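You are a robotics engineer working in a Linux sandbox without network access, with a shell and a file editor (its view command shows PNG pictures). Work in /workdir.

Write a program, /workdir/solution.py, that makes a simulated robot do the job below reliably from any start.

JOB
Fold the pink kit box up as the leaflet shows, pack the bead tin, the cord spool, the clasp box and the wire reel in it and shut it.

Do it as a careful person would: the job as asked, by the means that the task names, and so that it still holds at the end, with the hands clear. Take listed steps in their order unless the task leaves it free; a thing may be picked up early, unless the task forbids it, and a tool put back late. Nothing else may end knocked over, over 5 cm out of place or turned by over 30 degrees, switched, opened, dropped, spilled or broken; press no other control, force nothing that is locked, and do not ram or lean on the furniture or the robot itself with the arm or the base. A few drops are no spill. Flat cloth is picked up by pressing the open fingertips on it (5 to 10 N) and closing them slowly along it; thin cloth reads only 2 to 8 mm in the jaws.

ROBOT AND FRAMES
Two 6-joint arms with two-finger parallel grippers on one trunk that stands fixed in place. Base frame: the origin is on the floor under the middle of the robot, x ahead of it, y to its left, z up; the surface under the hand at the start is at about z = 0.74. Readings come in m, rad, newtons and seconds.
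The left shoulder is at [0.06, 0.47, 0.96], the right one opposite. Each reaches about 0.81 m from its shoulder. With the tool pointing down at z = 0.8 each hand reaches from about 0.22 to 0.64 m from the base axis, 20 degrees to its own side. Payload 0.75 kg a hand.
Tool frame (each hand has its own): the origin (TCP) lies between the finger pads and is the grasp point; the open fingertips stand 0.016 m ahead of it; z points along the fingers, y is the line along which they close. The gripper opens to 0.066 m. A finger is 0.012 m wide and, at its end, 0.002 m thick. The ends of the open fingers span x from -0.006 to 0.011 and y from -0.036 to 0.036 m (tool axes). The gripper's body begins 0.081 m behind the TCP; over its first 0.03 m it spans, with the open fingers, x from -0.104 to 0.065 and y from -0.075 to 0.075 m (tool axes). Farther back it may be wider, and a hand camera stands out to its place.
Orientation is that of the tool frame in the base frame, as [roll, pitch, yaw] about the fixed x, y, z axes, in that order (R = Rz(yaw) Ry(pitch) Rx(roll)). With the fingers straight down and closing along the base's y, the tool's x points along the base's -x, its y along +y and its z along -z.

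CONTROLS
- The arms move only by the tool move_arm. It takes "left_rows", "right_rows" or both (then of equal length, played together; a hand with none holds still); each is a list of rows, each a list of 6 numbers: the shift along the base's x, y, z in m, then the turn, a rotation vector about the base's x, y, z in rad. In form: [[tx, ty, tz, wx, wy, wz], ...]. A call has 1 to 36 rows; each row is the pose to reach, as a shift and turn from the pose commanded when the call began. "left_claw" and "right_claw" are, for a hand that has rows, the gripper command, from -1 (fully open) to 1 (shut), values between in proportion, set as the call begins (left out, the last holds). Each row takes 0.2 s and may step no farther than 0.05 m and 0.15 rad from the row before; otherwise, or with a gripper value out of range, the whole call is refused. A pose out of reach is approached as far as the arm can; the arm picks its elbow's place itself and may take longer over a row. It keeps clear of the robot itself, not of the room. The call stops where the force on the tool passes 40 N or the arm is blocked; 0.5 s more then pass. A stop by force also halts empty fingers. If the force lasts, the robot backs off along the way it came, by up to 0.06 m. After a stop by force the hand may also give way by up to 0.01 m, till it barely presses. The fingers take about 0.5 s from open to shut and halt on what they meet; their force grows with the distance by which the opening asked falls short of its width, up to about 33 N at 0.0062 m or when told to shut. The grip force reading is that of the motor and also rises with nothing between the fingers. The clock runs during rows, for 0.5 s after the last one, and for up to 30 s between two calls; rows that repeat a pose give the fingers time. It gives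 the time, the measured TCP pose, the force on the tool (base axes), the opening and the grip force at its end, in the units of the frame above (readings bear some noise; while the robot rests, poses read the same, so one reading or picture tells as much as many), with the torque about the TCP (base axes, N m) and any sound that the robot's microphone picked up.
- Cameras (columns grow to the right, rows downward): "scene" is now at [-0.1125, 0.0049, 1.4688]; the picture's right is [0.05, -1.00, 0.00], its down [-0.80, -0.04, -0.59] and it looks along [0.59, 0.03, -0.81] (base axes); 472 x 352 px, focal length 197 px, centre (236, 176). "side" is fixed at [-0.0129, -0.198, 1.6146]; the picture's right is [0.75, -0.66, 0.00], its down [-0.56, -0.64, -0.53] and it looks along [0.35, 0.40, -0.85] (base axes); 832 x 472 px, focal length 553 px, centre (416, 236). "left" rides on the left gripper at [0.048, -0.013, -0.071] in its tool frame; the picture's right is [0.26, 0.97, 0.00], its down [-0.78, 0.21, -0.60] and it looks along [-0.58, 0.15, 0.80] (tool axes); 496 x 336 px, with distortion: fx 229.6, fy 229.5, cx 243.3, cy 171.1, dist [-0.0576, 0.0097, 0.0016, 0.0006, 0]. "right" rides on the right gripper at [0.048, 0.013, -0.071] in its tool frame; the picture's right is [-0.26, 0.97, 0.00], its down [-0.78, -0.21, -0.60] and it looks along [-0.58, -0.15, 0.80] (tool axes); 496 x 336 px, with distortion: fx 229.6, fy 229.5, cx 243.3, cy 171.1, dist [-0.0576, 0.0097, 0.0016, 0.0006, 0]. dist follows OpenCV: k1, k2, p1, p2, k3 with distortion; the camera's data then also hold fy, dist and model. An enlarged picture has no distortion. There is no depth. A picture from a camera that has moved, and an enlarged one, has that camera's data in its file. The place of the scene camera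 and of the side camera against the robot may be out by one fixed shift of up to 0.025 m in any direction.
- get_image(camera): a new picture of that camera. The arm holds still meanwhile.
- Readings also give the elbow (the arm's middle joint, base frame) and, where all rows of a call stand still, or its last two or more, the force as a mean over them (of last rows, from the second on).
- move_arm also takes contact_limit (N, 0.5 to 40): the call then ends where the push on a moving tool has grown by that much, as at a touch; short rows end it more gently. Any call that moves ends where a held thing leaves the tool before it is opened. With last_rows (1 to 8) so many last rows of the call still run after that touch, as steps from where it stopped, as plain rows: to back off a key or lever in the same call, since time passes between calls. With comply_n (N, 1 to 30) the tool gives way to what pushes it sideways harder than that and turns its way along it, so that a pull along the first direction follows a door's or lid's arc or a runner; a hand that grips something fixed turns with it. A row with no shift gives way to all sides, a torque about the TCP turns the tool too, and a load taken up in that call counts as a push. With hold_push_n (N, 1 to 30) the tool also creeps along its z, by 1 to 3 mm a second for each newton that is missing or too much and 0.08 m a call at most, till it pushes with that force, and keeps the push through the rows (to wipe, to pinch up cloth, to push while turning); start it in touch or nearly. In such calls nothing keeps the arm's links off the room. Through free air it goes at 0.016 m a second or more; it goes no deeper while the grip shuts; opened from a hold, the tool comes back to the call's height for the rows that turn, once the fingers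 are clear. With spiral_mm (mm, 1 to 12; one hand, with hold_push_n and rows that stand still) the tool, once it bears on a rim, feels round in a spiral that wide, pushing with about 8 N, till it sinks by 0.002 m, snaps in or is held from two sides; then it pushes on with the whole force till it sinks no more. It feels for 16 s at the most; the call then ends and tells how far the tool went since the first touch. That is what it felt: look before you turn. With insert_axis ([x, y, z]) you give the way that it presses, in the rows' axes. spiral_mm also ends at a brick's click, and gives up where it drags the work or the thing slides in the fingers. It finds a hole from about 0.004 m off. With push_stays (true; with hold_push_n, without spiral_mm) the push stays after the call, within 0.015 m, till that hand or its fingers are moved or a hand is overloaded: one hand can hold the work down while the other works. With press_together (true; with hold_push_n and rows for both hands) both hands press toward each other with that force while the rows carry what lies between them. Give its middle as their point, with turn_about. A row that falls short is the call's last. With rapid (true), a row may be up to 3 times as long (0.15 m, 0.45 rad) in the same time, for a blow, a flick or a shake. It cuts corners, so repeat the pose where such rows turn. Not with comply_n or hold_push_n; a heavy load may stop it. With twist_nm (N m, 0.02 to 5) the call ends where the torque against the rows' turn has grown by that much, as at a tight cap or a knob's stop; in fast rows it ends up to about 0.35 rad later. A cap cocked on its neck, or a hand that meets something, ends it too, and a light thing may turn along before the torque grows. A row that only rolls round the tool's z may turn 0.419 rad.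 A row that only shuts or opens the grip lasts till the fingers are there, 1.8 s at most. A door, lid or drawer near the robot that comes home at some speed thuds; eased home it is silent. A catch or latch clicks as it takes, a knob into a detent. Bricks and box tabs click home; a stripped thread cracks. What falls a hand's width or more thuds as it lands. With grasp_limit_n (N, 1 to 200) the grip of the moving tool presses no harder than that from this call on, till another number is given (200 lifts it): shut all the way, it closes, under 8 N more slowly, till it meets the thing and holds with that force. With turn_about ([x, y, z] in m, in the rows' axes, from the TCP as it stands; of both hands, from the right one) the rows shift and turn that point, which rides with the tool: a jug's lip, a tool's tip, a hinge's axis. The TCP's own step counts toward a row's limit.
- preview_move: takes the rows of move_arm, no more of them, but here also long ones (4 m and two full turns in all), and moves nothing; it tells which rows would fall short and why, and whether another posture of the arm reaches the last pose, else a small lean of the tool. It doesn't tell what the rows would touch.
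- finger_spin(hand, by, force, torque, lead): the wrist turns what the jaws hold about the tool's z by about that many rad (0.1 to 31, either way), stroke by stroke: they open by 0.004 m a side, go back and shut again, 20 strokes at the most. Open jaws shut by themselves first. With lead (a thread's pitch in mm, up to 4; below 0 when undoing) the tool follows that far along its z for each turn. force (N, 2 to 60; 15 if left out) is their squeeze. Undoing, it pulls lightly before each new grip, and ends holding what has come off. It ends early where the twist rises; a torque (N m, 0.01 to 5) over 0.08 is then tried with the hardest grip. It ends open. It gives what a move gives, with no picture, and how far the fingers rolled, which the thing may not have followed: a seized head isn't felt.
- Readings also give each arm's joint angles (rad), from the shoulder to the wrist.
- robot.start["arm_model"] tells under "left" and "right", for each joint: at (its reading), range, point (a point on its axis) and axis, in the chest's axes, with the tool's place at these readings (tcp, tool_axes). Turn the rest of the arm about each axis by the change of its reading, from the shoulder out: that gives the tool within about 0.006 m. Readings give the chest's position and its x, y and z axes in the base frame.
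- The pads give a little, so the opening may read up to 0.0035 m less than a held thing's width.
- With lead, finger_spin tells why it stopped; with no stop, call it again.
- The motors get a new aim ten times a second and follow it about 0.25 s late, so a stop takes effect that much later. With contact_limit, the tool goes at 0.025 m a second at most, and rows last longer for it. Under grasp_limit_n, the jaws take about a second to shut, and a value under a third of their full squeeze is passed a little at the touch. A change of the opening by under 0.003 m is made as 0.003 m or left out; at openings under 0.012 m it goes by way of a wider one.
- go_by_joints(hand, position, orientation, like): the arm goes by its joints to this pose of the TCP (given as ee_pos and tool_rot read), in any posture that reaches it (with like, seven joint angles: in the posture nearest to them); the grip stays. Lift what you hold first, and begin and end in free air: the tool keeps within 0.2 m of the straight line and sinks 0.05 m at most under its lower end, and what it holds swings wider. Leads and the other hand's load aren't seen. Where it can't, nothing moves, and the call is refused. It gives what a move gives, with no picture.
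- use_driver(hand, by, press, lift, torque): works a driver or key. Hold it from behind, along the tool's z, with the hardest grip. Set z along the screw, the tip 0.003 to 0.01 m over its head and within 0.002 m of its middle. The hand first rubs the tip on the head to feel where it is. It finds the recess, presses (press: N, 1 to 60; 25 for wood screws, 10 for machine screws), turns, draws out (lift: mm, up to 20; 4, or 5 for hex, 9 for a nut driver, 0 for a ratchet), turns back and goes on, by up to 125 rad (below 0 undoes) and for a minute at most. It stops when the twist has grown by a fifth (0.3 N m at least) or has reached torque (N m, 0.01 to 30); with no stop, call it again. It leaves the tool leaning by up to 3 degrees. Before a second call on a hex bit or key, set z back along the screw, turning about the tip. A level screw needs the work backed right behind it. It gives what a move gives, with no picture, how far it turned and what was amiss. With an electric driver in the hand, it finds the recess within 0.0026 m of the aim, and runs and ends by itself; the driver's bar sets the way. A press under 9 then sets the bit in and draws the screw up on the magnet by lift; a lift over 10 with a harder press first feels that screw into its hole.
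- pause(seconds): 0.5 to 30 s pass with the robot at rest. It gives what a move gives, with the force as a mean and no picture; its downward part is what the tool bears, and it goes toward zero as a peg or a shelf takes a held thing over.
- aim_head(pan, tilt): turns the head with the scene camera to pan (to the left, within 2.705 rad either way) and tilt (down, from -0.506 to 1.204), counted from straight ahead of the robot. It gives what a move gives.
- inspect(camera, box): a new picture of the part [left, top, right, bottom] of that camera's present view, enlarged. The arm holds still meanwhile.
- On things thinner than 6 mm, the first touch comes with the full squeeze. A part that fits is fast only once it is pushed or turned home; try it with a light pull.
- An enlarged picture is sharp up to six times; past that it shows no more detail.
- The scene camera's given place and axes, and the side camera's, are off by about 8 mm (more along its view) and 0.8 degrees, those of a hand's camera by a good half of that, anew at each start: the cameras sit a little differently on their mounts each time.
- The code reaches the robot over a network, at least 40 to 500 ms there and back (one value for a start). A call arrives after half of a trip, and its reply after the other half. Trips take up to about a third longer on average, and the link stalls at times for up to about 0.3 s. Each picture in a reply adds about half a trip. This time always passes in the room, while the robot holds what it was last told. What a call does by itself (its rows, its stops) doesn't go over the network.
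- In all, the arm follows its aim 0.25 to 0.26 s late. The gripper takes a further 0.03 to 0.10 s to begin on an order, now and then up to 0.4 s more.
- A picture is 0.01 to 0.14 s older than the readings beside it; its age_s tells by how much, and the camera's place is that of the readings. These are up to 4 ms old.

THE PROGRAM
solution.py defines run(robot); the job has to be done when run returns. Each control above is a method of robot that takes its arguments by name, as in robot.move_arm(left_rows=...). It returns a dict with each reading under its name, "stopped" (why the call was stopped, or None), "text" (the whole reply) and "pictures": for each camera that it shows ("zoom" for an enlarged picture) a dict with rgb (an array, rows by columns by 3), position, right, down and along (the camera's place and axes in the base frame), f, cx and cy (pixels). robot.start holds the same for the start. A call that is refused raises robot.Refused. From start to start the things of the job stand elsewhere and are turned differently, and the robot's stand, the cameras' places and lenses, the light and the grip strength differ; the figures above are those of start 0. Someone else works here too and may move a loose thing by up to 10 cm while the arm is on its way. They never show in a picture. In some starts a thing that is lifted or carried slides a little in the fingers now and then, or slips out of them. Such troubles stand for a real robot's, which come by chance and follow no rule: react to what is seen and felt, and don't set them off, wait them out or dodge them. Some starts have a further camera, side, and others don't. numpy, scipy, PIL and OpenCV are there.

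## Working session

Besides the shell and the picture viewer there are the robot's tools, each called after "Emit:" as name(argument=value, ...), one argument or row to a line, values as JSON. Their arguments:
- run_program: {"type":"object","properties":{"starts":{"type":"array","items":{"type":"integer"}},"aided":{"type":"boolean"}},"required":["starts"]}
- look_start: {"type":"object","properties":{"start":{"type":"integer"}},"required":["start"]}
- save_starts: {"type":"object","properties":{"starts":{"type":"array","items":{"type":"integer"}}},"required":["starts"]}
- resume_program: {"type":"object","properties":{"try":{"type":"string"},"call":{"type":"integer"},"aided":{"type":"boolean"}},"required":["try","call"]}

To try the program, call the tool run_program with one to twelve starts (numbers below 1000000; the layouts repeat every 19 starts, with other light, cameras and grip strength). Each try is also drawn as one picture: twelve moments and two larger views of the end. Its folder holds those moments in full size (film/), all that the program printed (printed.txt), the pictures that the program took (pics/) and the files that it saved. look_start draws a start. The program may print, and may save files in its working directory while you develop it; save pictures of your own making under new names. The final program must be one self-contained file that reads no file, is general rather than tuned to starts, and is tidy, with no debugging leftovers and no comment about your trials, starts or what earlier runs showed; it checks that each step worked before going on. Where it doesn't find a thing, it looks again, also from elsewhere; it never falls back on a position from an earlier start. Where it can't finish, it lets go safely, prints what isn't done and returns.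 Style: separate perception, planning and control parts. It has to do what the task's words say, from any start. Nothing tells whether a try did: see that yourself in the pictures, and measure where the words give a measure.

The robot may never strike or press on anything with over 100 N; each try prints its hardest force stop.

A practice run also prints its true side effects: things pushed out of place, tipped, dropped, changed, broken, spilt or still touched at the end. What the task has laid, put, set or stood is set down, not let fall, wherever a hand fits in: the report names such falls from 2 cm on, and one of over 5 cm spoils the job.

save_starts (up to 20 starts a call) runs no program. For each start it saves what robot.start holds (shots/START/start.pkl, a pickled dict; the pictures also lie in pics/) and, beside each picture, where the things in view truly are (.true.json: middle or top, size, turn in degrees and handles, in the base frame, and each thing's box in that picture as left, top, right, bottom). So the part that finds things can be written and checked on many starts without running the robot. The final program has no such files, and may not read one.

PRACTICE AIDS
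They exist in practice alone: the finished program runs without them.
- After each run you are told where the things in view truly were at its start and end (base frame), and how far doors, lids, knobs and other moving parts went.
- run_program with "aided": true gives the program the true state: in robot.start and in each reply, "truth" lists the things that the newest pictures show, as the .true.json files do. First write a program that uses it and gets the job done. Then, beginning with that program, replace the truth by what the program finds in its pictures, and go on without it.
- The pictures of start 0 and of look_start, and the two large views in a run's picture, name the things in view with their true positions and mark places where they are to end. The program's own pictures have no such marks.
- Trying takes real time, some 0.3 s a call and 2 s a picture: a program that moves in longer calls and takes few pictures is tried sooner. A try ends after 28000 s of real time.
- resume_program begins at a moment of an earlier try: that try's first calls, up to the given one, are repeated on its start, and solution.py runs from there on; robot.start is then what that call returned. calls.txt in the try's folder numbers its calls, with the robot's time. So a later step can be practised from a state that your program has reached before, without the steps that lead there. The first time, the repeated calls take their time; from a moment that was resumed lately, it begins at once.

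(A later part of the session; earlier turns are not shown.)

Emit:
run_program(
  starts=[6],
  aided=true,
)

```text
start 6: the program ran to its end; ended at 10 s after 8 calls; force stops 0; side effects: none; picture: runs/002_start6/film.png
truly, at the start (base frame, m): pink kit box middle [0.392, 0.145, 0.741], turned -69.0 degrees; bead tin middle [0.339, -0.089, 0.759], turned 126.0 degrees; pink kit box inside top [0.393, 0.145, 0.743], turned -69.0 degrees; cord spool middle [0.386, -0.154, 0.759], turned 126.0 degrees; clasp box middle [0.451, -0.107, 0.759], turned 126.0 degrees; wire reel middle [0.404, -0.042, 0.758], turned 126.0 degrees; pink kit box wall top middle [0.277, 0.102, 0.741], turned to -0.0 degrees (shut 90.0, open 0.0); pink kit box inner wall middle [0.253, 0.093, 0.741], turned to 0.0 degrees (shut 90.0, open 0.0); pink kit box front wall middle [0.303, 0.111, 0.741], turned to -0.0 degrees (shut 90.0, open 0.0); pink kit box right front ear middle [0.339, 0.007, 0.741], turned to -0.0 degrees (shut 90.0, open 0.0); goods board middle [0.395, -0.098, 0.745], turned 126.0 degrees; pink kit box left front ear middle [0.262, 0.214, 0.741], turned to -0.0 degrees (shut 90.0, open 0.0); pink kit box right side middle [0.43, 0.041, 0.741], turned to 0.0 degrees (shut 90.0, open 0.0); pink kit box left side middle [0.353, 0.248, 0.741], turned to 0.0 degrees (shut 90.0, open 0.0); pink kit box back wall middle [0.481, 0.178, 0.741], turned to -0.0 degrees (shut 90.0, open 0.0); pink kit box right back ear middle [0.519, 0.075, 0.741], turned to 0.0 degrees (shut 90.0, open 0.0)
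truly, at the end (base frame, m): pink kit box middle [0.392, 0.145, 0.741], turned -69.0 degrees; bead tin middle [0.339, -0.089, 0.759], turned 126.0 degrees; pink kit box inside top [0.393, 0.145, 0.743], turned -69.0 degrees; cord spool middle [0.386, -0.154, 0.759], turned 126.0 degrees; clasp box middle [0.451, -0.107, 0.759], turned 126.0 degrees; wire reel middle [0.404, -0.042, 0.758], turned 126.0 degrees; goods board middle [0.395, -0.098, 0.745], turned 126.0 degrees; kit box leaflet middle [0.59, 0.581, 0.873], turned -105.0 degrees
truly, parts that move: pink kit box wall top turns from 90 (shut) to 0 (open) degrees: -0 at the start, -0 to -0 on the way, -0 at the end; pink kit box inner wall turns from 90 (shut) to 0 (open) degrees: 0 at the start, 0 to 0 on the way, 0 at the end; pink kit box front wall turns from 90 (shut) to 0 (open) degrees: -0 at the start, -0 to -0 on the way, -0 at the end; pink kit box right front ear turns from 90 (shut) to 0 (open) degrees: -0 at the start, -0 to -0 on the way, -0 at the end; pink kit box left front ear turns from 90 (shut) to 0 (open) degrees: -0 at the start, -0 to -0 on the way, -0 at the end; pink kit box right side turns from 90 (shut) to 0 (open) degrees: 0 at the start, 0 to 0 on the way, 0 at the end; pink kit box left side turns from 90 (shut) to 0 (open) degrees: 0 at the start, 0 to 0 on the way, 0 at the end; pink kit box back wall turns from 90 (shut) to 0 (open) degrees: -0 at the start, -0 to -0 on the way, -0 at the end
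6, -0.29, 0.0, 1.899, 0.002, 1.552, 0.461]
right_elbow: [0.0341, -0.4831, 1.2652]
left joints allow a turn about the tool's z of: [3.665, -2.269]
right joints allow a turn about the tool's z of: [2.618, -3.491]
chest position: [0.0001, 0.0001, 0.9599]
chest axes: [[1.0, 0.0, 0.0], [0.0, 1.0, 0.0], [0.0, 0.0, 1.0]]
head pan, tilt: [-0.138, 0.869] []
t: 6.1
left_ee_pos: [0.248, 0.7445, 1.055]
left_tool_rot: [-3.122, -0.012, 3.138]
left_ft_force: [-1.9, -3.2, -2.7]
left_ft_torque: [-0.03, -0.03, 0.04]
left_finger_gap: 0.0659
left_grip_force: 0.1
left_joint angles: [-0.97, -0.073, 0.0, 1.674, 0.0, 1.566, -0.974]
left_elbow: [0.0811, 0.501, 1.264]
right_ee_pos: [0.2984, -0.35, 1.053]
right_tool_rot: [-3.135, -0.017, -3.136]
right_ft_force: [3.5, 1.3, 0.4]
right_ft_torque: [0.0, 0.07, -0.05]
right_finger_gap: 0.0659
right_grip_force: 0.1
right_joint angles: [0.464, -0.291, 0.0, 1.901, 0.002, 1.552, 0.459]
right_elbow: [0.034, -0.483, 1.2641]
left joints allow a turn about the tool's z of: [1.92, -4.014]
chest position: [0.0001, 0.0001, 0.9599]
chest axes: [[1.0, 0.0, 0.0], [0.0, 1.0, 0.0], [0.0, 0.0, 1.0]]
head pan, tilt: [-0.138, 0.869] []
t: 7.7
left_ee_pos: [0.2486, 0.7455, 1.0548]
left_tool_rot: [-3.121, -0.012, 3.136]
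left_ft_force: [-2.2, -3.9, -2.7]
left_ft_torque: [0.03, 0.02, 0.06]
left_finger_gap: 0.0659
left_grip_force: 0.1
left_joint angles: [-0.97, -0.068, 0.0, 1.669, 0.0, 1.566, -0.976]
left_elbow: [0.082, 0.502, 1.263]
right_ee_pos: [0.2984, -0.3501, 1.053]
right_tool_rot: [-3.135, -0.017, -3.136]
right_ft_force: [2.1, 3.0, 1.3]
right_ft_torque: [0.02, 0.05, -0.1]
right_finger_gap: 0.0659
right_grip_force: 0.1
right_joint angles: [0.464, -0.291, 0.0, 1.901, 0.002, 1.552, 0.459]
right_elbow: [0.034, -0.483, 1.2641]
chest position: [0.0001, 0.0001, 0.9599]
chest axes: [[1.0, 0.0, 0.0], [0.0, 1.0, 0.0], [0.0, 0.0, 1.0]]
head pan, tilt: [0.55, 0.62] []
3.20 times; it has an f, cx and cy of its own {'position': array([-0.1076,  0.061 ,  1.5024]), 'right': array([ 0.523 , -0.8524,  0.    ]), 'down': array([-0.4955, -0.304 , -0.8137]), 'along': array([ 0.6935,  0.4255, -0.5813]), 'f': 589.1, 'cx': 223.2, 'cy': 179.2, 'age_s': 0.113, 'rgb': (352, 472, 3)}
2.35 times; it has an f, cx and cy of its own {'position': array([-0.1165,  0.023 ,  1.4675]), 'right': array([ 0.2459, -0.9693,  0.    ]), 'down': array([-0.7887, -0.2001, -0.5814]), 'along': array([ 0.5635,  0.143 , -0.8136]), 'f': 432.0, 'cx': 226.6, 'cy': 178.3, 'age_s': 0.122, 'rgb': (352, 472, 3)}
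```

```bash
cd /workdir; ls -R runs | head -60; cat runs/002_start6/calls.txt; head -40 runs/002_start6/printed.txt
```

```text
runs:
002_start6

runs/002_start6:
calls.txt
film
film.png
pics
printed.txt
solution.py

runs/002_start6/film:
00_0s.png
01_0s.png
02_6s.png
03_6s.png
04_6s.png
05_6s.png
06_8s.png
07_8s.png
08_8s.png
09_8s.png
10_10s.png
11_10s.png

runs/002_start6/pics:
000_left.json
000_left.png
000_right.json
000_right.png
000_scene.json
000_scene.png
000_side.json
000_side.png
005_scene.json
005_scene.png
006_zoom.json
006_zoom.png
008_zoom.json
008_zoom.png
009_side.json
009_side.png
1 3.0 s move_arm
2 6.1 s move_arm
3 7.7 s aim_head
4 7.9 s get_image
5 8.1 s inspect
6 9.6 s aim_head
7 9.8 s inspect
8 10.0 s get_image
t: 3.0
left_ee_pos: [0.2487, 0.2989, 1.0544]
left_tool_rot: [3.131, -0.011, 3.138]
left_ft_force: [3.0, -2.8, 1.7]
left_ft_torque: [0.02, -0.03, 0.05]
left_finger_gap: 0.0659
left_grip_force: 0.0
left_joint angles: [0.737, -0.335, 0.0, 1.934, 0.0, 1.557, 0.731]
left_elbow: [0.0288, 0.4981, 1.263]
right_ee_pos: [0.2989, -0.3497, 1.0533]
right_tool_rot: [-3.135, -0.017, -3.138]
right_ft_force: [2.5, 1.2, 1.5]
right_ft_torque: [0.0, 0.08, -0.09]
right_finger_gap: 0.0659
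right_grip_force: 0.1
right_joint angles: [0.466, -0.29, 0.0, 1.899, 0.002, 1.552, 0.461]
right_elbow: [0.0341, -0.4831, 1.2652]
left joints allow a turn about the tool's z of: [3.665, -2.269]
right joints allow a turn about the tool's z of: [2.618, -3.491]
chest position: [0.0001, 0.0001, 0.9599]
chest axes: [[1.0, 0.0, 0.0], [0.0, 1.0, 0.0], [0.0, 0.0, 1.0]]
head pan, tilt: [-0.138, 0.869] []
t: 6.1
left_ee_pos: [0.248, 0.7445, 1.055]
left_tool_rot: [-3.122, -0.012, 3.138]
left_ft_force: [-1.9, -3.2, -2.7]
left_ft_torque: [-0.03, -0.03, 0.04]
left_finger_gap: 0.0659
left_grip_force: 0.1
left_joint angles: [-0.97, -0.073, 0.0, 1.674, 0.0, 1.566, -0.974]
left_elbow: [0.0811, 0.501, 1.264]
right_ee_pos: [0.2984, -0.35, 1.053]
right_tool_rot: [-3.135, -0.017, -3.136]
right_ft_force: [3.5, 1.3, 0.4]
right_ft_torque: [0.0, 0.07, -0.05]
right_finger_gap: 0.0659
right_grip_force: 0.1
right_joint angles: [0.464, -0.291, 0.0, 1.901, 0.002, 1.552, 0.459]
right_elbow: [0.034, -0.483, 1.2641]
left joints allow a turn about the tool's z of: [1.92, -4.014]
```

View /workdir/runs/002_start6/film.png

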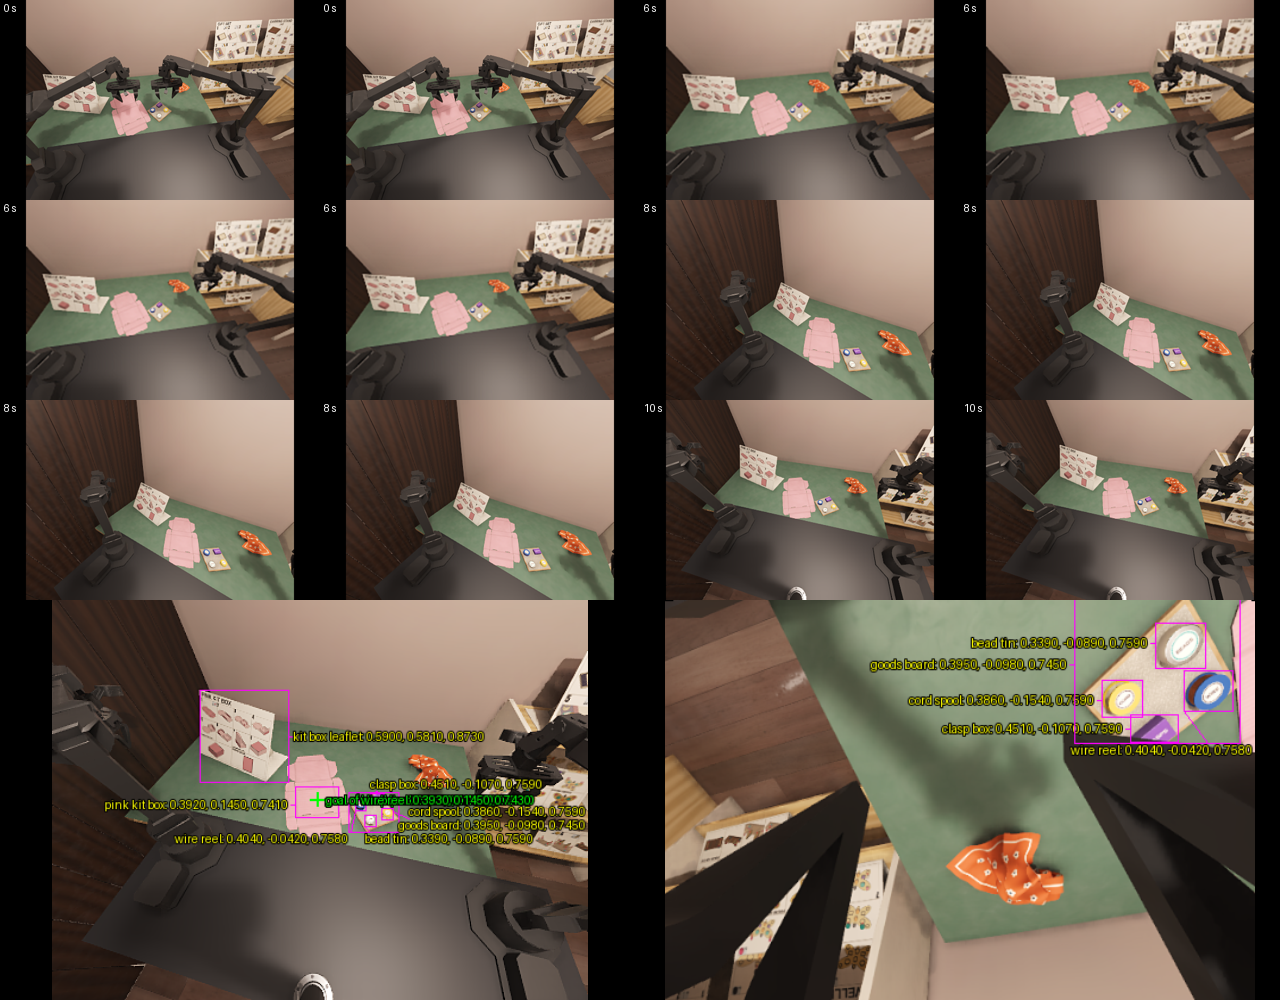

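View /workdir/runs/002_start6/pics/006_zoom.png

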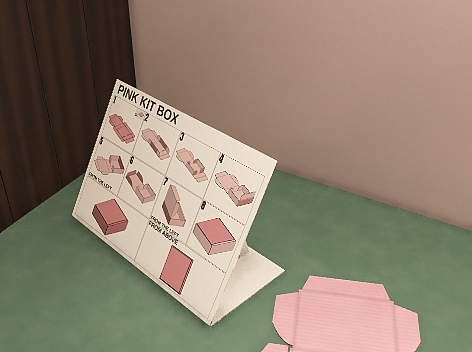

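View /workdir/runs/002_start6/pics/009_side.png

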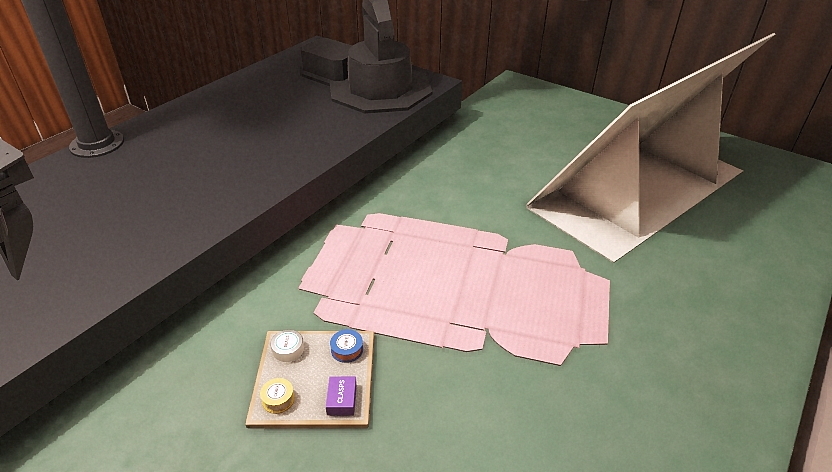

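```bash
cd /workdir; cat > solution.py <<'E'
import numpy as np
from scipy.spatial.transform import Rotation as Ro
def proj(p,X):
    d=np.array(X)-p['position']
    return p['cx']+p['f']*d@p['right']/(d@p['along']), p['cy']+p['f']*d@p['down']/(d@p['along'])
def run(robot):
    s=robot.start
    lp=np.array(s['left_ee_pos']); rp=np.array(s['right_ee_pos'])
    dl=np.array([0.30,0.62,1.0])-lp; dr=np.array([0.3,-0.35,1.05])-rp
    n=14
    r=robot.move_arm(left_rows=[list(dl*(i+1)/n)+[0,-0.95*(i+1)/n,0] for i in range(n)],right_rows=[list(dr*(i+1)/n)+[0,0,0] for i in range(n)])
    r=robot.get_image(camera='left')
    p=r['pictures']['left']
    u,v=proj(p,[0.56,0.59,0.873])
    print(u,v)
    for du in (-100,-33,33,100):
        for dv in (-10,45):
            r=robot.inspect(camera='left',box=[int(u+du-48),max(0,int(v+dv-36)),int(u+du+48),int(v+dv+36)])
    r=robot.inspect(camera='side',box=[290,200,430,330])
    r=robot.inspect(camera='side',box=[400,200,540,360])
    r=robot.inspect(camera='side',box=[480,230,620,370])
E
```

```text
(no output)
```

Emit:
run_program(
  starts=[6],
  aided=true,
)

```text
start 6: the program ran to its end; ended at 7 s after 13 calls; force stops 0; side effects: none; picture: runs/003_start6/film.png
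truly, at the start (base frame, m): pink kit box middle [0.392, 0.145, 0.741], turned -69.0 degrees; bead tin middle [0.339, -0.089, 0.759], turned 126.0 degrees; pink kit box inside top [0.393, 0.145, 0.743], turned -69.0 degrees; cord spool middle [0.386, -0.154, 0.759], turned 126.0 degrees; clasp box middle [0.451, -0.107, 0.759], turned 126.0 degrees; wire reel middle [0.404, -0.042, 0.758], turned 126.0 degrees; pink kit box wall top middle [0.277, 0.102, 0.741], turned to -0.0 degrees (shut 90.0, open 0.0); pink kit box inner wall middle [0.253, 0.093, 0.741], turned to 0.0 degrees (shut 90.0, open 0.0); pink kit box front wall middle [0.303, 0.111, 0.741], turned to -0.0 degrees (shut 90.0, open 0.0); pink kit box right front ear middle [0.339, 0.007, 0.741], turned to -0.0 degrees (shut 90.0, open 0.0); goods board middle [0.395, -0.098, 0.745], turned 126.0 degrees; pink kit box left front ear middle [0.262, 0.214, 0.741], turned to -0.0 degrees (shut 90.0, open 0.0); pink kit box right side middle [0.43, 0.041, 0.741], turned to 0.0 degrees (shut 90.0, open 0.0); pink kit box left side middle [0.353, 0.248, 0.741], turned to 0.0 degrees (shut 90.0, open 0.0); pink kit box back wall middle [0.481, 0.178, 0.741], turned to -0.0 degrees (shut 90.0, open 0.0); pink kit box right back ear middle [0.519, 0.075, 0.741], turned to 0.0 degrees (shut 90.0, open 0.0)
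truly, at the end (base frame, m): pink kit box middle [0.392, 0.145, 0.741], turned -69.0 degrees; bead tin middle [0.339, -0.089, 0.759], turned 126.0 degrees; pink kit box inside top [0.393, 0.145, 0.743], turned -69.0 degrees; cord spool middle [0.386, -0.154, 0.759], turned 126.0 degrees; clasp box middle [0.451, -0.107, 0.759], turned 126.0 degrees; wire reel middle [0.404, -0.042, 0.758], turned 126.0 degrees; kit box leaflet middle [0.59, 0.581, 0.873], turned -105.0 degrees; goods board middle [0.395, -0.098, 0.745], turned 126.0 degrees
truly, parts that move: pink kit box wall top turns from 90 (shut) to 0 (open) degrees: -0 at the start, -0 to -0 on the way, -0 at the end; pink kit box inner wall turns from 90 (shut) to 0 (open) degrees: 0 at the start, 0 to 0 on the way, 0 at the end; pink kit box front wall turns from 90 (shut) to 0 (open) degrees: -0 at the start, -0 to -0 on the way, -0 at the end; pink kit box right front ear turns from 90 (shut) to 0 (open) degrees: -0 at the start, -0 to -0 on the way, -0 at the end; pink kit box left front ear turns from 90 (shut) to 0 (open) degrees: -0 at the start, -0 to -0 on the way, -0 at the end; pink kit box right side turns from 90 (shut) to 0 (open) degrees: 0 at the start, 0 to 0 on the way, 0 at the end; pink kit box left side turns from 90 (shut) to 0 (open) degrees: 0 at the start, 0 to 0 on the way, 0 at the end; pink kit box back wall turns from 90 (shut) to 0 (open) degrees: -0 at the start, -0 to -0 on the way, -0 at the end
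218.62387021134424 80.60557905523531
```

```bash
cd /workdir; cat > dev/mont.py <<'E'
import sys
from PIL import Image, ImageDraw
def mont(files,cols,out='/workdir/dev/m.png',scale=1.0,rot=False):
    ims=[Image.open(f).convert('RGB') for f in files]
    if rot: ims=[i.rotate(180) for i in ims]
    ims=[i.resize((int(i.width*scale),int(i.height*scale)),Image.LANCZOS) for i in ims]
    w=max(i.width for i in ims);h=max(i.height for i in ims)
    rows=(len(ims)+cols-1)//cols
    W=Image.new('RGB',(w*cols,h*rows))
    for k,(i,f) in enumerate(zip(ims,files)):
        ImageDraw.Draw(i).text((3,3),'/'.join(f.split('/')[-3::2]),fill=(255,255,0))
        W.paste(i,((k%cols)*w,(k//cols)*h))
    W.save(out)
if __name__=='__main__':
    a=sys.argv[1:]
    rot='-r' in a
    a=[x for x in a if x!='-r']
    mont(a[2:],int(a[0]),scale=float(a[1]),rot=rot)
E
ls runs/003_start6/pics/*.png; python3 dev/mont.py 3 1 -r runs/003_start6/pics/003_left.png runs/003_start6/pics/0{04,05,06,07,08,09,10,11}_zoom.png
```

```text
runs/003_start6/pics/000_left.png
runs/003_start6/pics/000_right.png
runs/003_start6/pics/000_scene.png
runs/003_start6/pics/000_side.png
runs/003_start6/pics/002_left.png
runs/003_start6/pics/003_zoom.png
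runs/003_start6/pics/004_zoom.png
runs/003_start6/pics/005_zoom.png
runs/003_start6/pics/006_zoom.png
runs/003_start6/pics/007_zoom.png
runs/003_start6/pics/008_zoom.png
runs/003_start6/pics/010_zoom.png
runs/003_start6/pics/011_zoom.png
runs/003_start6/pics/012_zoom.png
runs/003_start6/pics/013_zoom.png
runs/003_start6/pics/014_zoom.pngTraceback (most recent call last):
  File "/workdir/dev/mont.py", line 18, in <module>
    mont(a[2:],int(a[0]),scale=float(a[1]),rot=rot)
    ~~~~^^^^^^^^^^^^^^^^^^^^^^^^^^^^^^^^^^^^^^^^^^^
  File "/workdir/dev/mont.py", line 4, in mont
    ims=[Image.open(f).convert('RGB') for f in files]
         ~~~~~~~~~~^^^
    fp = builtins.open(filename, "rb")
FileNotFoundError: [Errno 2] No such file or directory: 'runs/003_start6/pics/003_left.png'
```

View /workdir/dev/m.png

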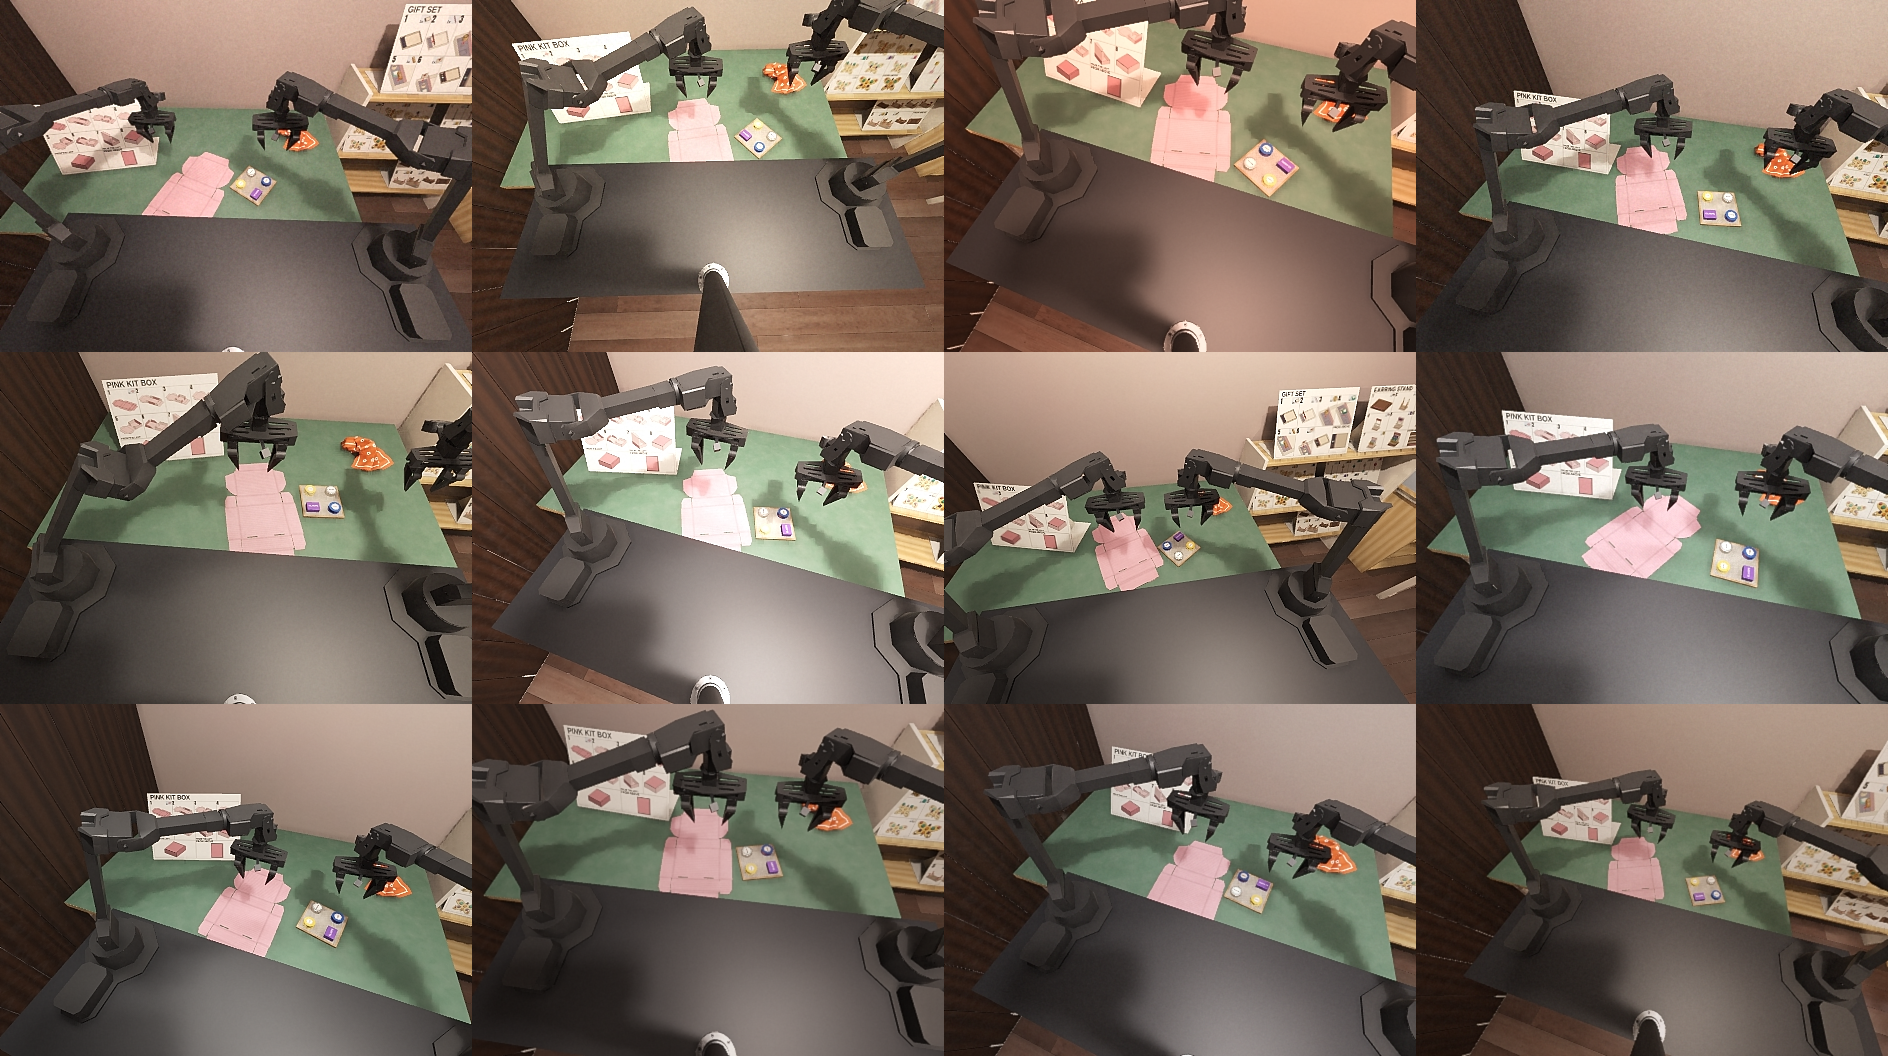

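```bash
cd /workdir; python3 dev/mont.py 3 1 -r runs/003_start6/pics/002_left.png runs/003_start6/pics/0{03,04,05,06,07,08,10,11}_zoom.png
```

```text
(no output)
```

View /workdir/dev/m.png

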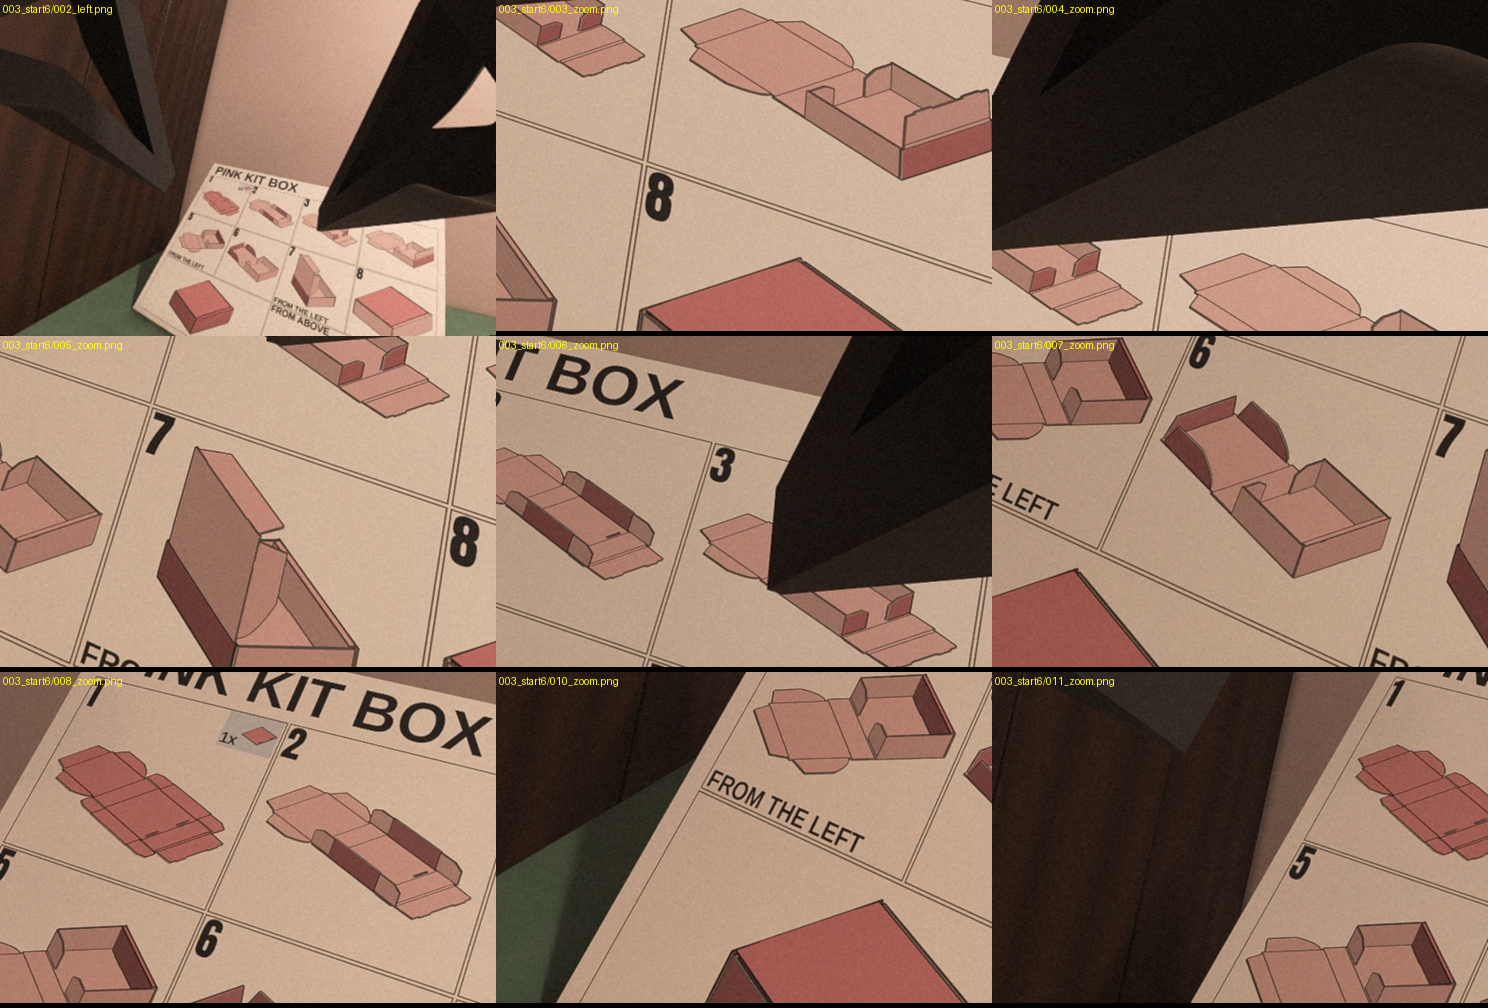

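```bash
cd /workdir; cat > dev/geo.py <<'E'
import json,glob,numpy as np,collections
acc=collections.defaultdict(list)
for s in range(19):
    th={}
    for f in glob.glob(f'shots/{s}/pics/*.true.json'):
        for t in json.load(open(f))['things']: th[t['name']]=t
    b=th['pink kit box']; a=np.radians(b['yaw']+90)
    R=np.array([[np.cos(a),-np.sin(a),0],[np.sin(a),np.cos(a),0],[0,0,1]])
    c=np.array(b['centre'])
    for n,t in th.items():
        if n.startswith('pink'):
            for k in('centre','pivot','top'):
                if k in t: acc[n,k].append(R.T@(np.array(t[k])-c))
            if 'handles' in t: acc[n,'h'].append(R.T@(np.array(t['handles'][0])-c))
            if 'axis' in t: acc[n,'axis'].append(R.T@np.array(t['axis'])/1000)
    print(s,c[:2],b['yaw']+90,'leaf',th.get('kit box leaflet',{}).get('centre'),th.get('kit box leaflet',{}).get('yaw'),th.get('kit box leaflet',{}).get('size'), 'board in box', np.round(R.T@(np.array(th['goods board']['centre'])-c),3)[:2] if 'goods board' in th else None, (th['bead tin']['yaw']-b['yaw'])%90)
for k in sorted(acc): print(k,len(acc[k]),np.round(np.mean(acc[k],0)*1000,1),np.round(np.std(acc[k],0)*1000,1))
E
python3 dev/geo.py; python3 dev/mont.py 2 1 runs/003_start6/pics/0{12,13,14}_zoom.png; python3 -c "import mujoco" ; pip list 2>/dev/null | head -50
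```

```text
0 [0.274 0.224] -23.0 leaf None None None board in box [ 0.206 -0.224] 78.0
1 [0.273 0.038] 8.0 leaf None None None board in box [ 0.023 -0.262] 33.0
2 [0.364 0.168] 14.0 leaf None None None board in box [-0.1  -0.25] 47.0
3 [0.369 0.145] 22.0 leaf None None None board in box [-0.103 -0.258] 78.0
4 [ 0.353 -0.049] 10.0 leaf None None None board in box [ 0.064 -0.234] 82.0
5 [0.332 0.147] 23.0 leaf None None None board in box [-0.041 -0.232] 82.0
6 [0.392 0.145] 21.0 leaf None None None board in box [-0.084 -0.228] 15.0
7 [0.348 0.189] -35.0 leaf None None None board in box [ 0.197 -0.298] 30.0
8 [0.344 0.175] -7.0 leaf None None None board in box [ 0.115 -0.278] 82.0
9 [0.357 0.127] 5.0 leaf None None None board in box [ 0.014 -0.235] 8.0
10 [0.28  0.178] -2.0 leaf None None None board in box [ 0.115 -0.224] 83.0
11 [0.321 0.228] 22.0 leaf None None None board in box [-0.105 -0.325] 1.0
12 [0.344 0.076] 16.0 leaf None None None board in box [-0.034 -0.275] 84.0
13 [0.322 0.128] 27.0 leaf None None None board in box [-0.029 -0.303] 81.0
14 [0.297 0.018] -29.0 leaf None None None board in box [ 0.23 -0.2 ] 4.0
15 [0.296 0.262] -6.0 leaf None None None board in box [ 0.131 -0.33 ] 25.0
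16 [0.384 0.142] 15.0 leaf None None None board in box [-0.043 -0.273] 37.0
17 [0.297 0.116] -24.0 leaf None None None board in box [ 0.182 -0.23 ] 62.0
18 [ 0.343 -0.031] 31.0 leaf None None None board in box None 50.0
('pink kit box', 'centre') 19 [0. 0. 0.] [0. 0. 0.]
('pink kit box back wall', 'axis') 19 [-0. -1.  0.] [0. 0. 0.]
('pink kit box back wall', 'centre') 19 [95.2 -0.   0. ] [0.5 0.7 0. ]
('pink kit box back wall', 'pivot') 19 [71.6 -0.   0. ] [0.5 0.7 0. ]
('pink kit box front wall', 'axis') 18 [0. 1. 0.] [0. 0. 0.]
('pink kit box front wall', 'centre') 18 [-95.3   0.1   0. ] [0.5 0.4 0. ]
('pink kit box front wall', 'pivot') 18 [-71.6  -0.1   0. ] [0.4 0.5 0. ]
('pink kit box inner wall', 'axis') 13 [0. 1. 0.] [0. 0. 0.]
('pink kit box inner wall', 'centre') 13 [-1.486e+02  1.000e-01  0.000e+00] [0.4 0.8 0. ]
('pink kit box inner wall', 'h') 13 [-163.8    0.     0. ] [0.5 0.7 0. ]
('pink kit box inner wall', 'pivot') 13 [-125.2   -0.     0. ] [0.6 0.6 0. ]
('pink kit box inside', 'top') 19 [ 1.6 -0.2  2. ] [0.5 0.4 0. ]
('pink kit box left back ear', 'axis') 11 [ 0. -1.  0.] [0. 0. 0.]
('pink kit box left back ear', 'centre') 11 [ 94.2 110.    0. ] [0.8 0.6 0. ]
('pink kit box left back ear', 'h') 11 [114.4 100.5   0. ] [0.9 0.8 0. ]
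('pink kit box left back ear', 'pivot') 11 [ 67.9 110.7   0. ] [1.1 0.5 0. ]
('pink kit box left front ear', 'axis') 12 [0. 1. 0.] [0. 0. 0.]
('pink kit box left front ear', 'centre') 12 [-97.4 110.1   0. ] [0.7 0.6 0. ]
('pink kit box left front ear', 'h') 12 [-119.9  100.5    0. ] [0.8 0.7 0. ]
('pink kit box left front ear', 'pivot') 12 [-68.1 110.8   0. ] [0.7 0.5 0. ]
('pink kit box left lid wing', 'axis') 3 [1. 0. 0.] [0. 0. 0.]
('pink kit box left lid wing', 'centre') 3 [187.7 100.6   0. ] [0.7 0.7 0. ]
('pink kit box left lid wing', 'h') 3 [198.1 114.1   0. ] [0.5 0.4 0. ]
('pink kit box left lid wing', 'pivot') 3 [184.6  82.6   0. ] [0.5 0.4 0. ]
('pink kit box left side', 'axis') 19 [ 1. -0.  0.] [0. 0. 0.]
('pink kit box left side', 'centre') 19 [  0. 110.   0.] [0.8 0.4 0. ]
('pink kit box left side', 'pivot') 19 [ 0.  86.5  0. ] [0.7 0.4 0. ]
('pink kit box lid', 'axis') 5 [ 0. -1.  0.] [0. 0. 0.]
('pink kit box lid', 'centre') 5 [1.854e+02 1.000e-01 0.000e+00] [0.6 1.2 0. ]
('pink kit box lid', 'pivot') 5 [ 1.184e+02 -1.000e-01  0.000e+00] [0.5 0.9 0. ]
('pink kit box lid flap', 'axis') 1 [ 0. -1.  0.] [0. 0. 0.]
('pink kit box lid flap', 'centre') 1 [270.8   2.    0. ] [0. 0. 0.]
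('pink kit box lid flap', 'h') 1 [281.9   1.3   0. ] [0. 0. 0.]
('pink kit box lid flap', 'pivot') 1 [251.5   1.4   0. ] [0. 0. 0.]
('pink kit box right back ear', 'axis') 16 [-0. -1.  0.] [0. 0. 0.]
('pink kit box right back ear', 'centre') 16 [  94.5 -110.2    0. ] [0.7 0.8 0. ]
('pink kit box right back ear', 'h') 16 [ 114.6 -105.9    0. ] [0.8 0.8 0. ]
('pink kit box right back ear', 'pivot') 16 [  68.1 -110.9    0. ] [0.7 0.6 0. ]
('pink kit box right front ear', 'axis') 16 [0. 1. 0.] [0. 0. 0.]
('pink kit box right front ear', 'centre') 16 [ -97.6 -110.2    0. ] [0.7 0.4 0. ]
('pink kit box right front ear', 'h') 16 [-120.5 -105.8    0. ] [0.7 0.5 0. ]
('pink kit box right front ear', 'pivot') 16 [ -68.2 -110.6    0. ] [0.7 0.4 0. ]
('pink kit box right lid wing', 'axis') 6 [-1. -0.  0.] [0. 0. 0.]
('pink kit box right lid wing', 'centre') 6 [188.2 -99.8   0. ] [0.6 1.3 0. ]
('pink kit box right lid wing', 'h') 6 [ 198.8 -113.1    0. ] [0.6 1.2 0. ]
('pink kit box right lid wing', 'pivot') 6 [185.1 -81.9   0. ] [0.5 1.  0. ]
('pink kit box right side', 'axis') 18 [-1.  0.  0.] [0. 0. 0.]
('pink kit box right side', 'centre') 18 [-1.000e-01 -1.103e+02  0.000e+00] [0.7 0.4 0. ]
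('pink kit box right side', 'pivot') 18 [ -0.1 -86.6   0. ] [0.6 0.4 0. ]
('pink kit box wall top', 'axis') 15 [0. 1. 0.] [0. 0. 0.]
('pink kit box wall top', 'centre') 15 [-1.222e+02  1.000e-01  0.000e+00] [0.6 0.6 0. ]
('pink kit box wall top', 'pivot') 15 [-1.187e+02  1.000e-01  0.000e+00] [0.4 0.5 0. ]
```

View /workdir/dev/m.png

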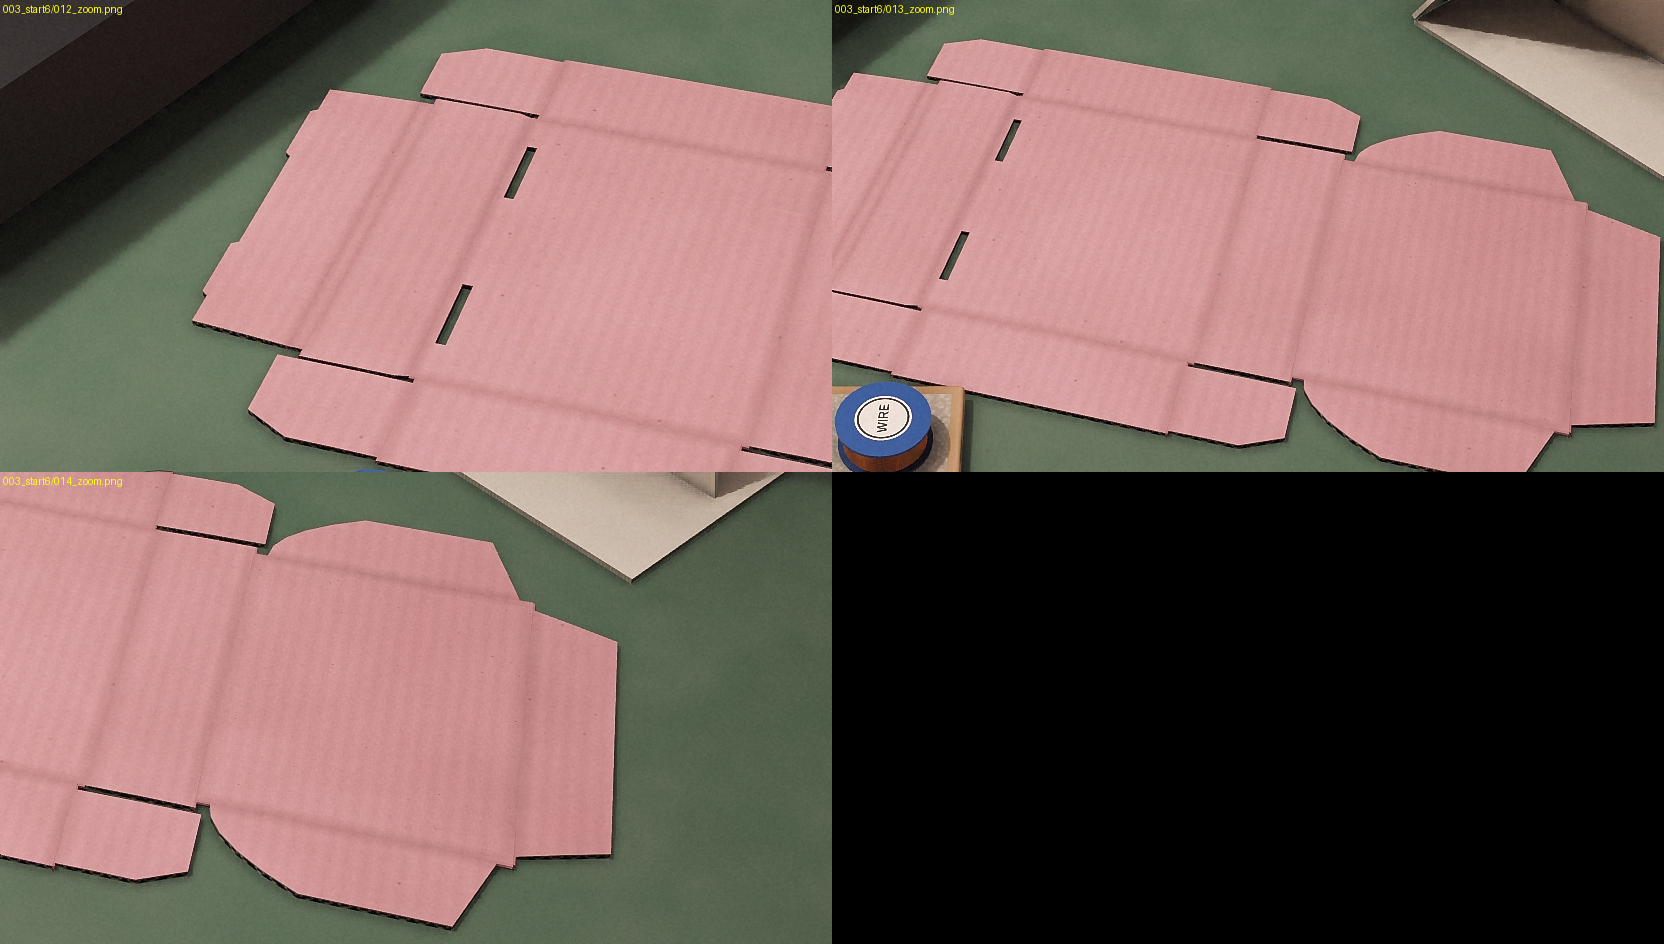

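```bash
cd /workdir; cat > dev/lib0.py <<'E'
import numpy as np, pickle
from scipy.spatial.transform import Rotation as Ro, Slerp
np.set_printoptions(precision=4,suppress=True,linewidth=160)
def unit(v):
    v=np.asarray(v,float); return v/np.linalg.norm(v)
def rotv(v): return Ro.from_rotvec(v).as_matrix()
def rz(a): return rotv([0,0,a])
def proj(p,X):
    d=np.array(X)-p['position']
    return np.array([p['cx']+p['f']*(d@p['right'])/(d@p['along']), p['cy']+p['f']*(d@p['down'])/(d@p['along'])]).T
def frame(z,x):
    z=unit(z); x=np.asarray(x,float); x=unit(x-z*(x@z)); return np.column_stack([x,np.cross(z,x),z])
DOWN=frame([0,0,-1],[-1,0,0])
class Bot:
    def __init__(s,robot):
        s.r=robot; s.last=robot.start; s.cmd={h:s.pose(h) for h in('left','right')}
        s.cams=dict(robot.start.get('pictures',{}))
    def pose(s,h):
        return np.array(s.last[h+'_ee_pos']),Ro.from_euler('xyz',s.last[h+'_tool_rot']).as_matrix()
    def force(s,h): return np.array(s.last[h+'_ft_force'])
    def move(s,step=0.04,turn=0.13,claw={},hold=0,opts={},**paths):
        """paths: hand -> list of (pos,R)"""
        rows={}
        for h,ps in paths.items():
            if isinstance(ps,tuple): ps=[ps]
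            out=[]; p0,R0=s.cmd[h]
            for p,R in ps:
                p=np.array(p,float); w=Ro.from_matrix(R@R0.T).as_rotvec()
                n=max(1,int(np.ceil(np.linalg.norm(p-p0)/step)),int(np.ceil(np.linalg.norm(w)/turn)))
                out+=[(p0+(p-p0)*k/n,rotv(w*k/n)@R0) for k in range(1,n+1)]
                p0,R0=p,R
            rows[h]=out
        N=max(len(v) for v in rows.values())+hold
        for h in rows: rows[h]+=[rows[h][-1]]*(N-len(rows[h]))
        for i in range(0,N,36):
            kw=dict(opts)
            for h,v in rows.items():
                p0,R0=s.cmd[h]
                kw[h+'_rows']=[[float(a) for a in list(p-p0)+list(Ro.from_matrix(R@R0.T).as_rotvec())] for p,R in v[i:i+36]]
                if h in claw: kw[h+'_claw']=claw[h]
                s.cmd[h]=v[i:i+36][-1]
            s.last=s.r.move_arm(**kw)
            for l in s.last['text'].split('\n'):
                if not l.startswith(('t:','left_','right_','chest','head','left joints','right joints')): print('   >>',l)
            if s.last['stopped']:
                for h in rows: s.cmd[h]=s.pose(h)
                return s.last['stopped']
    def pic(s,c):
        r=s.r.get_image(camera=c); s.cams[c]=r['pictures'][c]; s.truth={t['name'].replace('pink kit box ',''):t for t in r.get('truth',[])}
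        return s.cams[c]
    def zoom(s,c,X,half):
        if c not in s.cams: s.pic(c)
        p=s.cams[c]; u,v=proj(p,X); h=half*p['f']/((np.array(X)-p['position'])@p['along'])
        H,W=p['rgb'].shape[:2]
        r=s.r.inspect(camera=c,box=[int(max(0,u-h)),int(max(0,v-h)),int(min(W,u+h)),int(min(H,v+h))])
        s.truth={t['name'].replace('pink kit box ',''):t for t in r.get('truth',[])}
        return r['pictures']['zoom']
    def head(s,pan,tilt):
        s.last=s.r.aim_head(pan=pan,tilt=tilt); s.cams.pop('scene',None)
    def angles(s):
        return {k:v['now'] for k,v in s.truth.items() if 'now' in v and abs(v['now'])>0.9}, s.truth.get('pink kit box',{}).get('centre'), s.truth.get('pink kit box',{}).get('yaw'), s.truth.get('pink kit box',{}).get('tilt')
E
cat > dev/e1.py <<'E'
def run(robot):
    b=Bot(robot)
    print(type(robot.start['truth']), robot.start['truth'][0] if isinstance(robot.start['truth'],list) else list(robot.start['truth']))
    b.head(0.0,0.8)
    cam=b.pic('scene')['position']
    P=np.array([0.38,0.0,1.0]); v=unit(P-cam)
    log=[]
    b.move(right=([0.3,-0.45,1.0],DOWN))
    z=np.array([0,-1.,0])
    for x,cl in ((v,-1),(v,1),(np.cross(v,z),1),(np.cross(v,z)+v,1)):
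        R=frame(z,x)
        b.move(left=(P,R),claw={'left':cl},hold=3)
        p,Rm=b.pose('left')
        print(p,Ro.from_matrix(Rm@R.T).as_rotvec(),b.last['left_joint angles'],b.last['left_finger_gap'])
        log.append((p,Rm,b.zoom('scene',p-0.03*z,0.06),b.zoom('scene',p-0.1*z,0.15),b.pic('left')))
    pickle.dump(log,open('log.pkl','wb'))
E
cat dev/lib0.py dev/e1.py > solution.py
```

```text
(no output)
```

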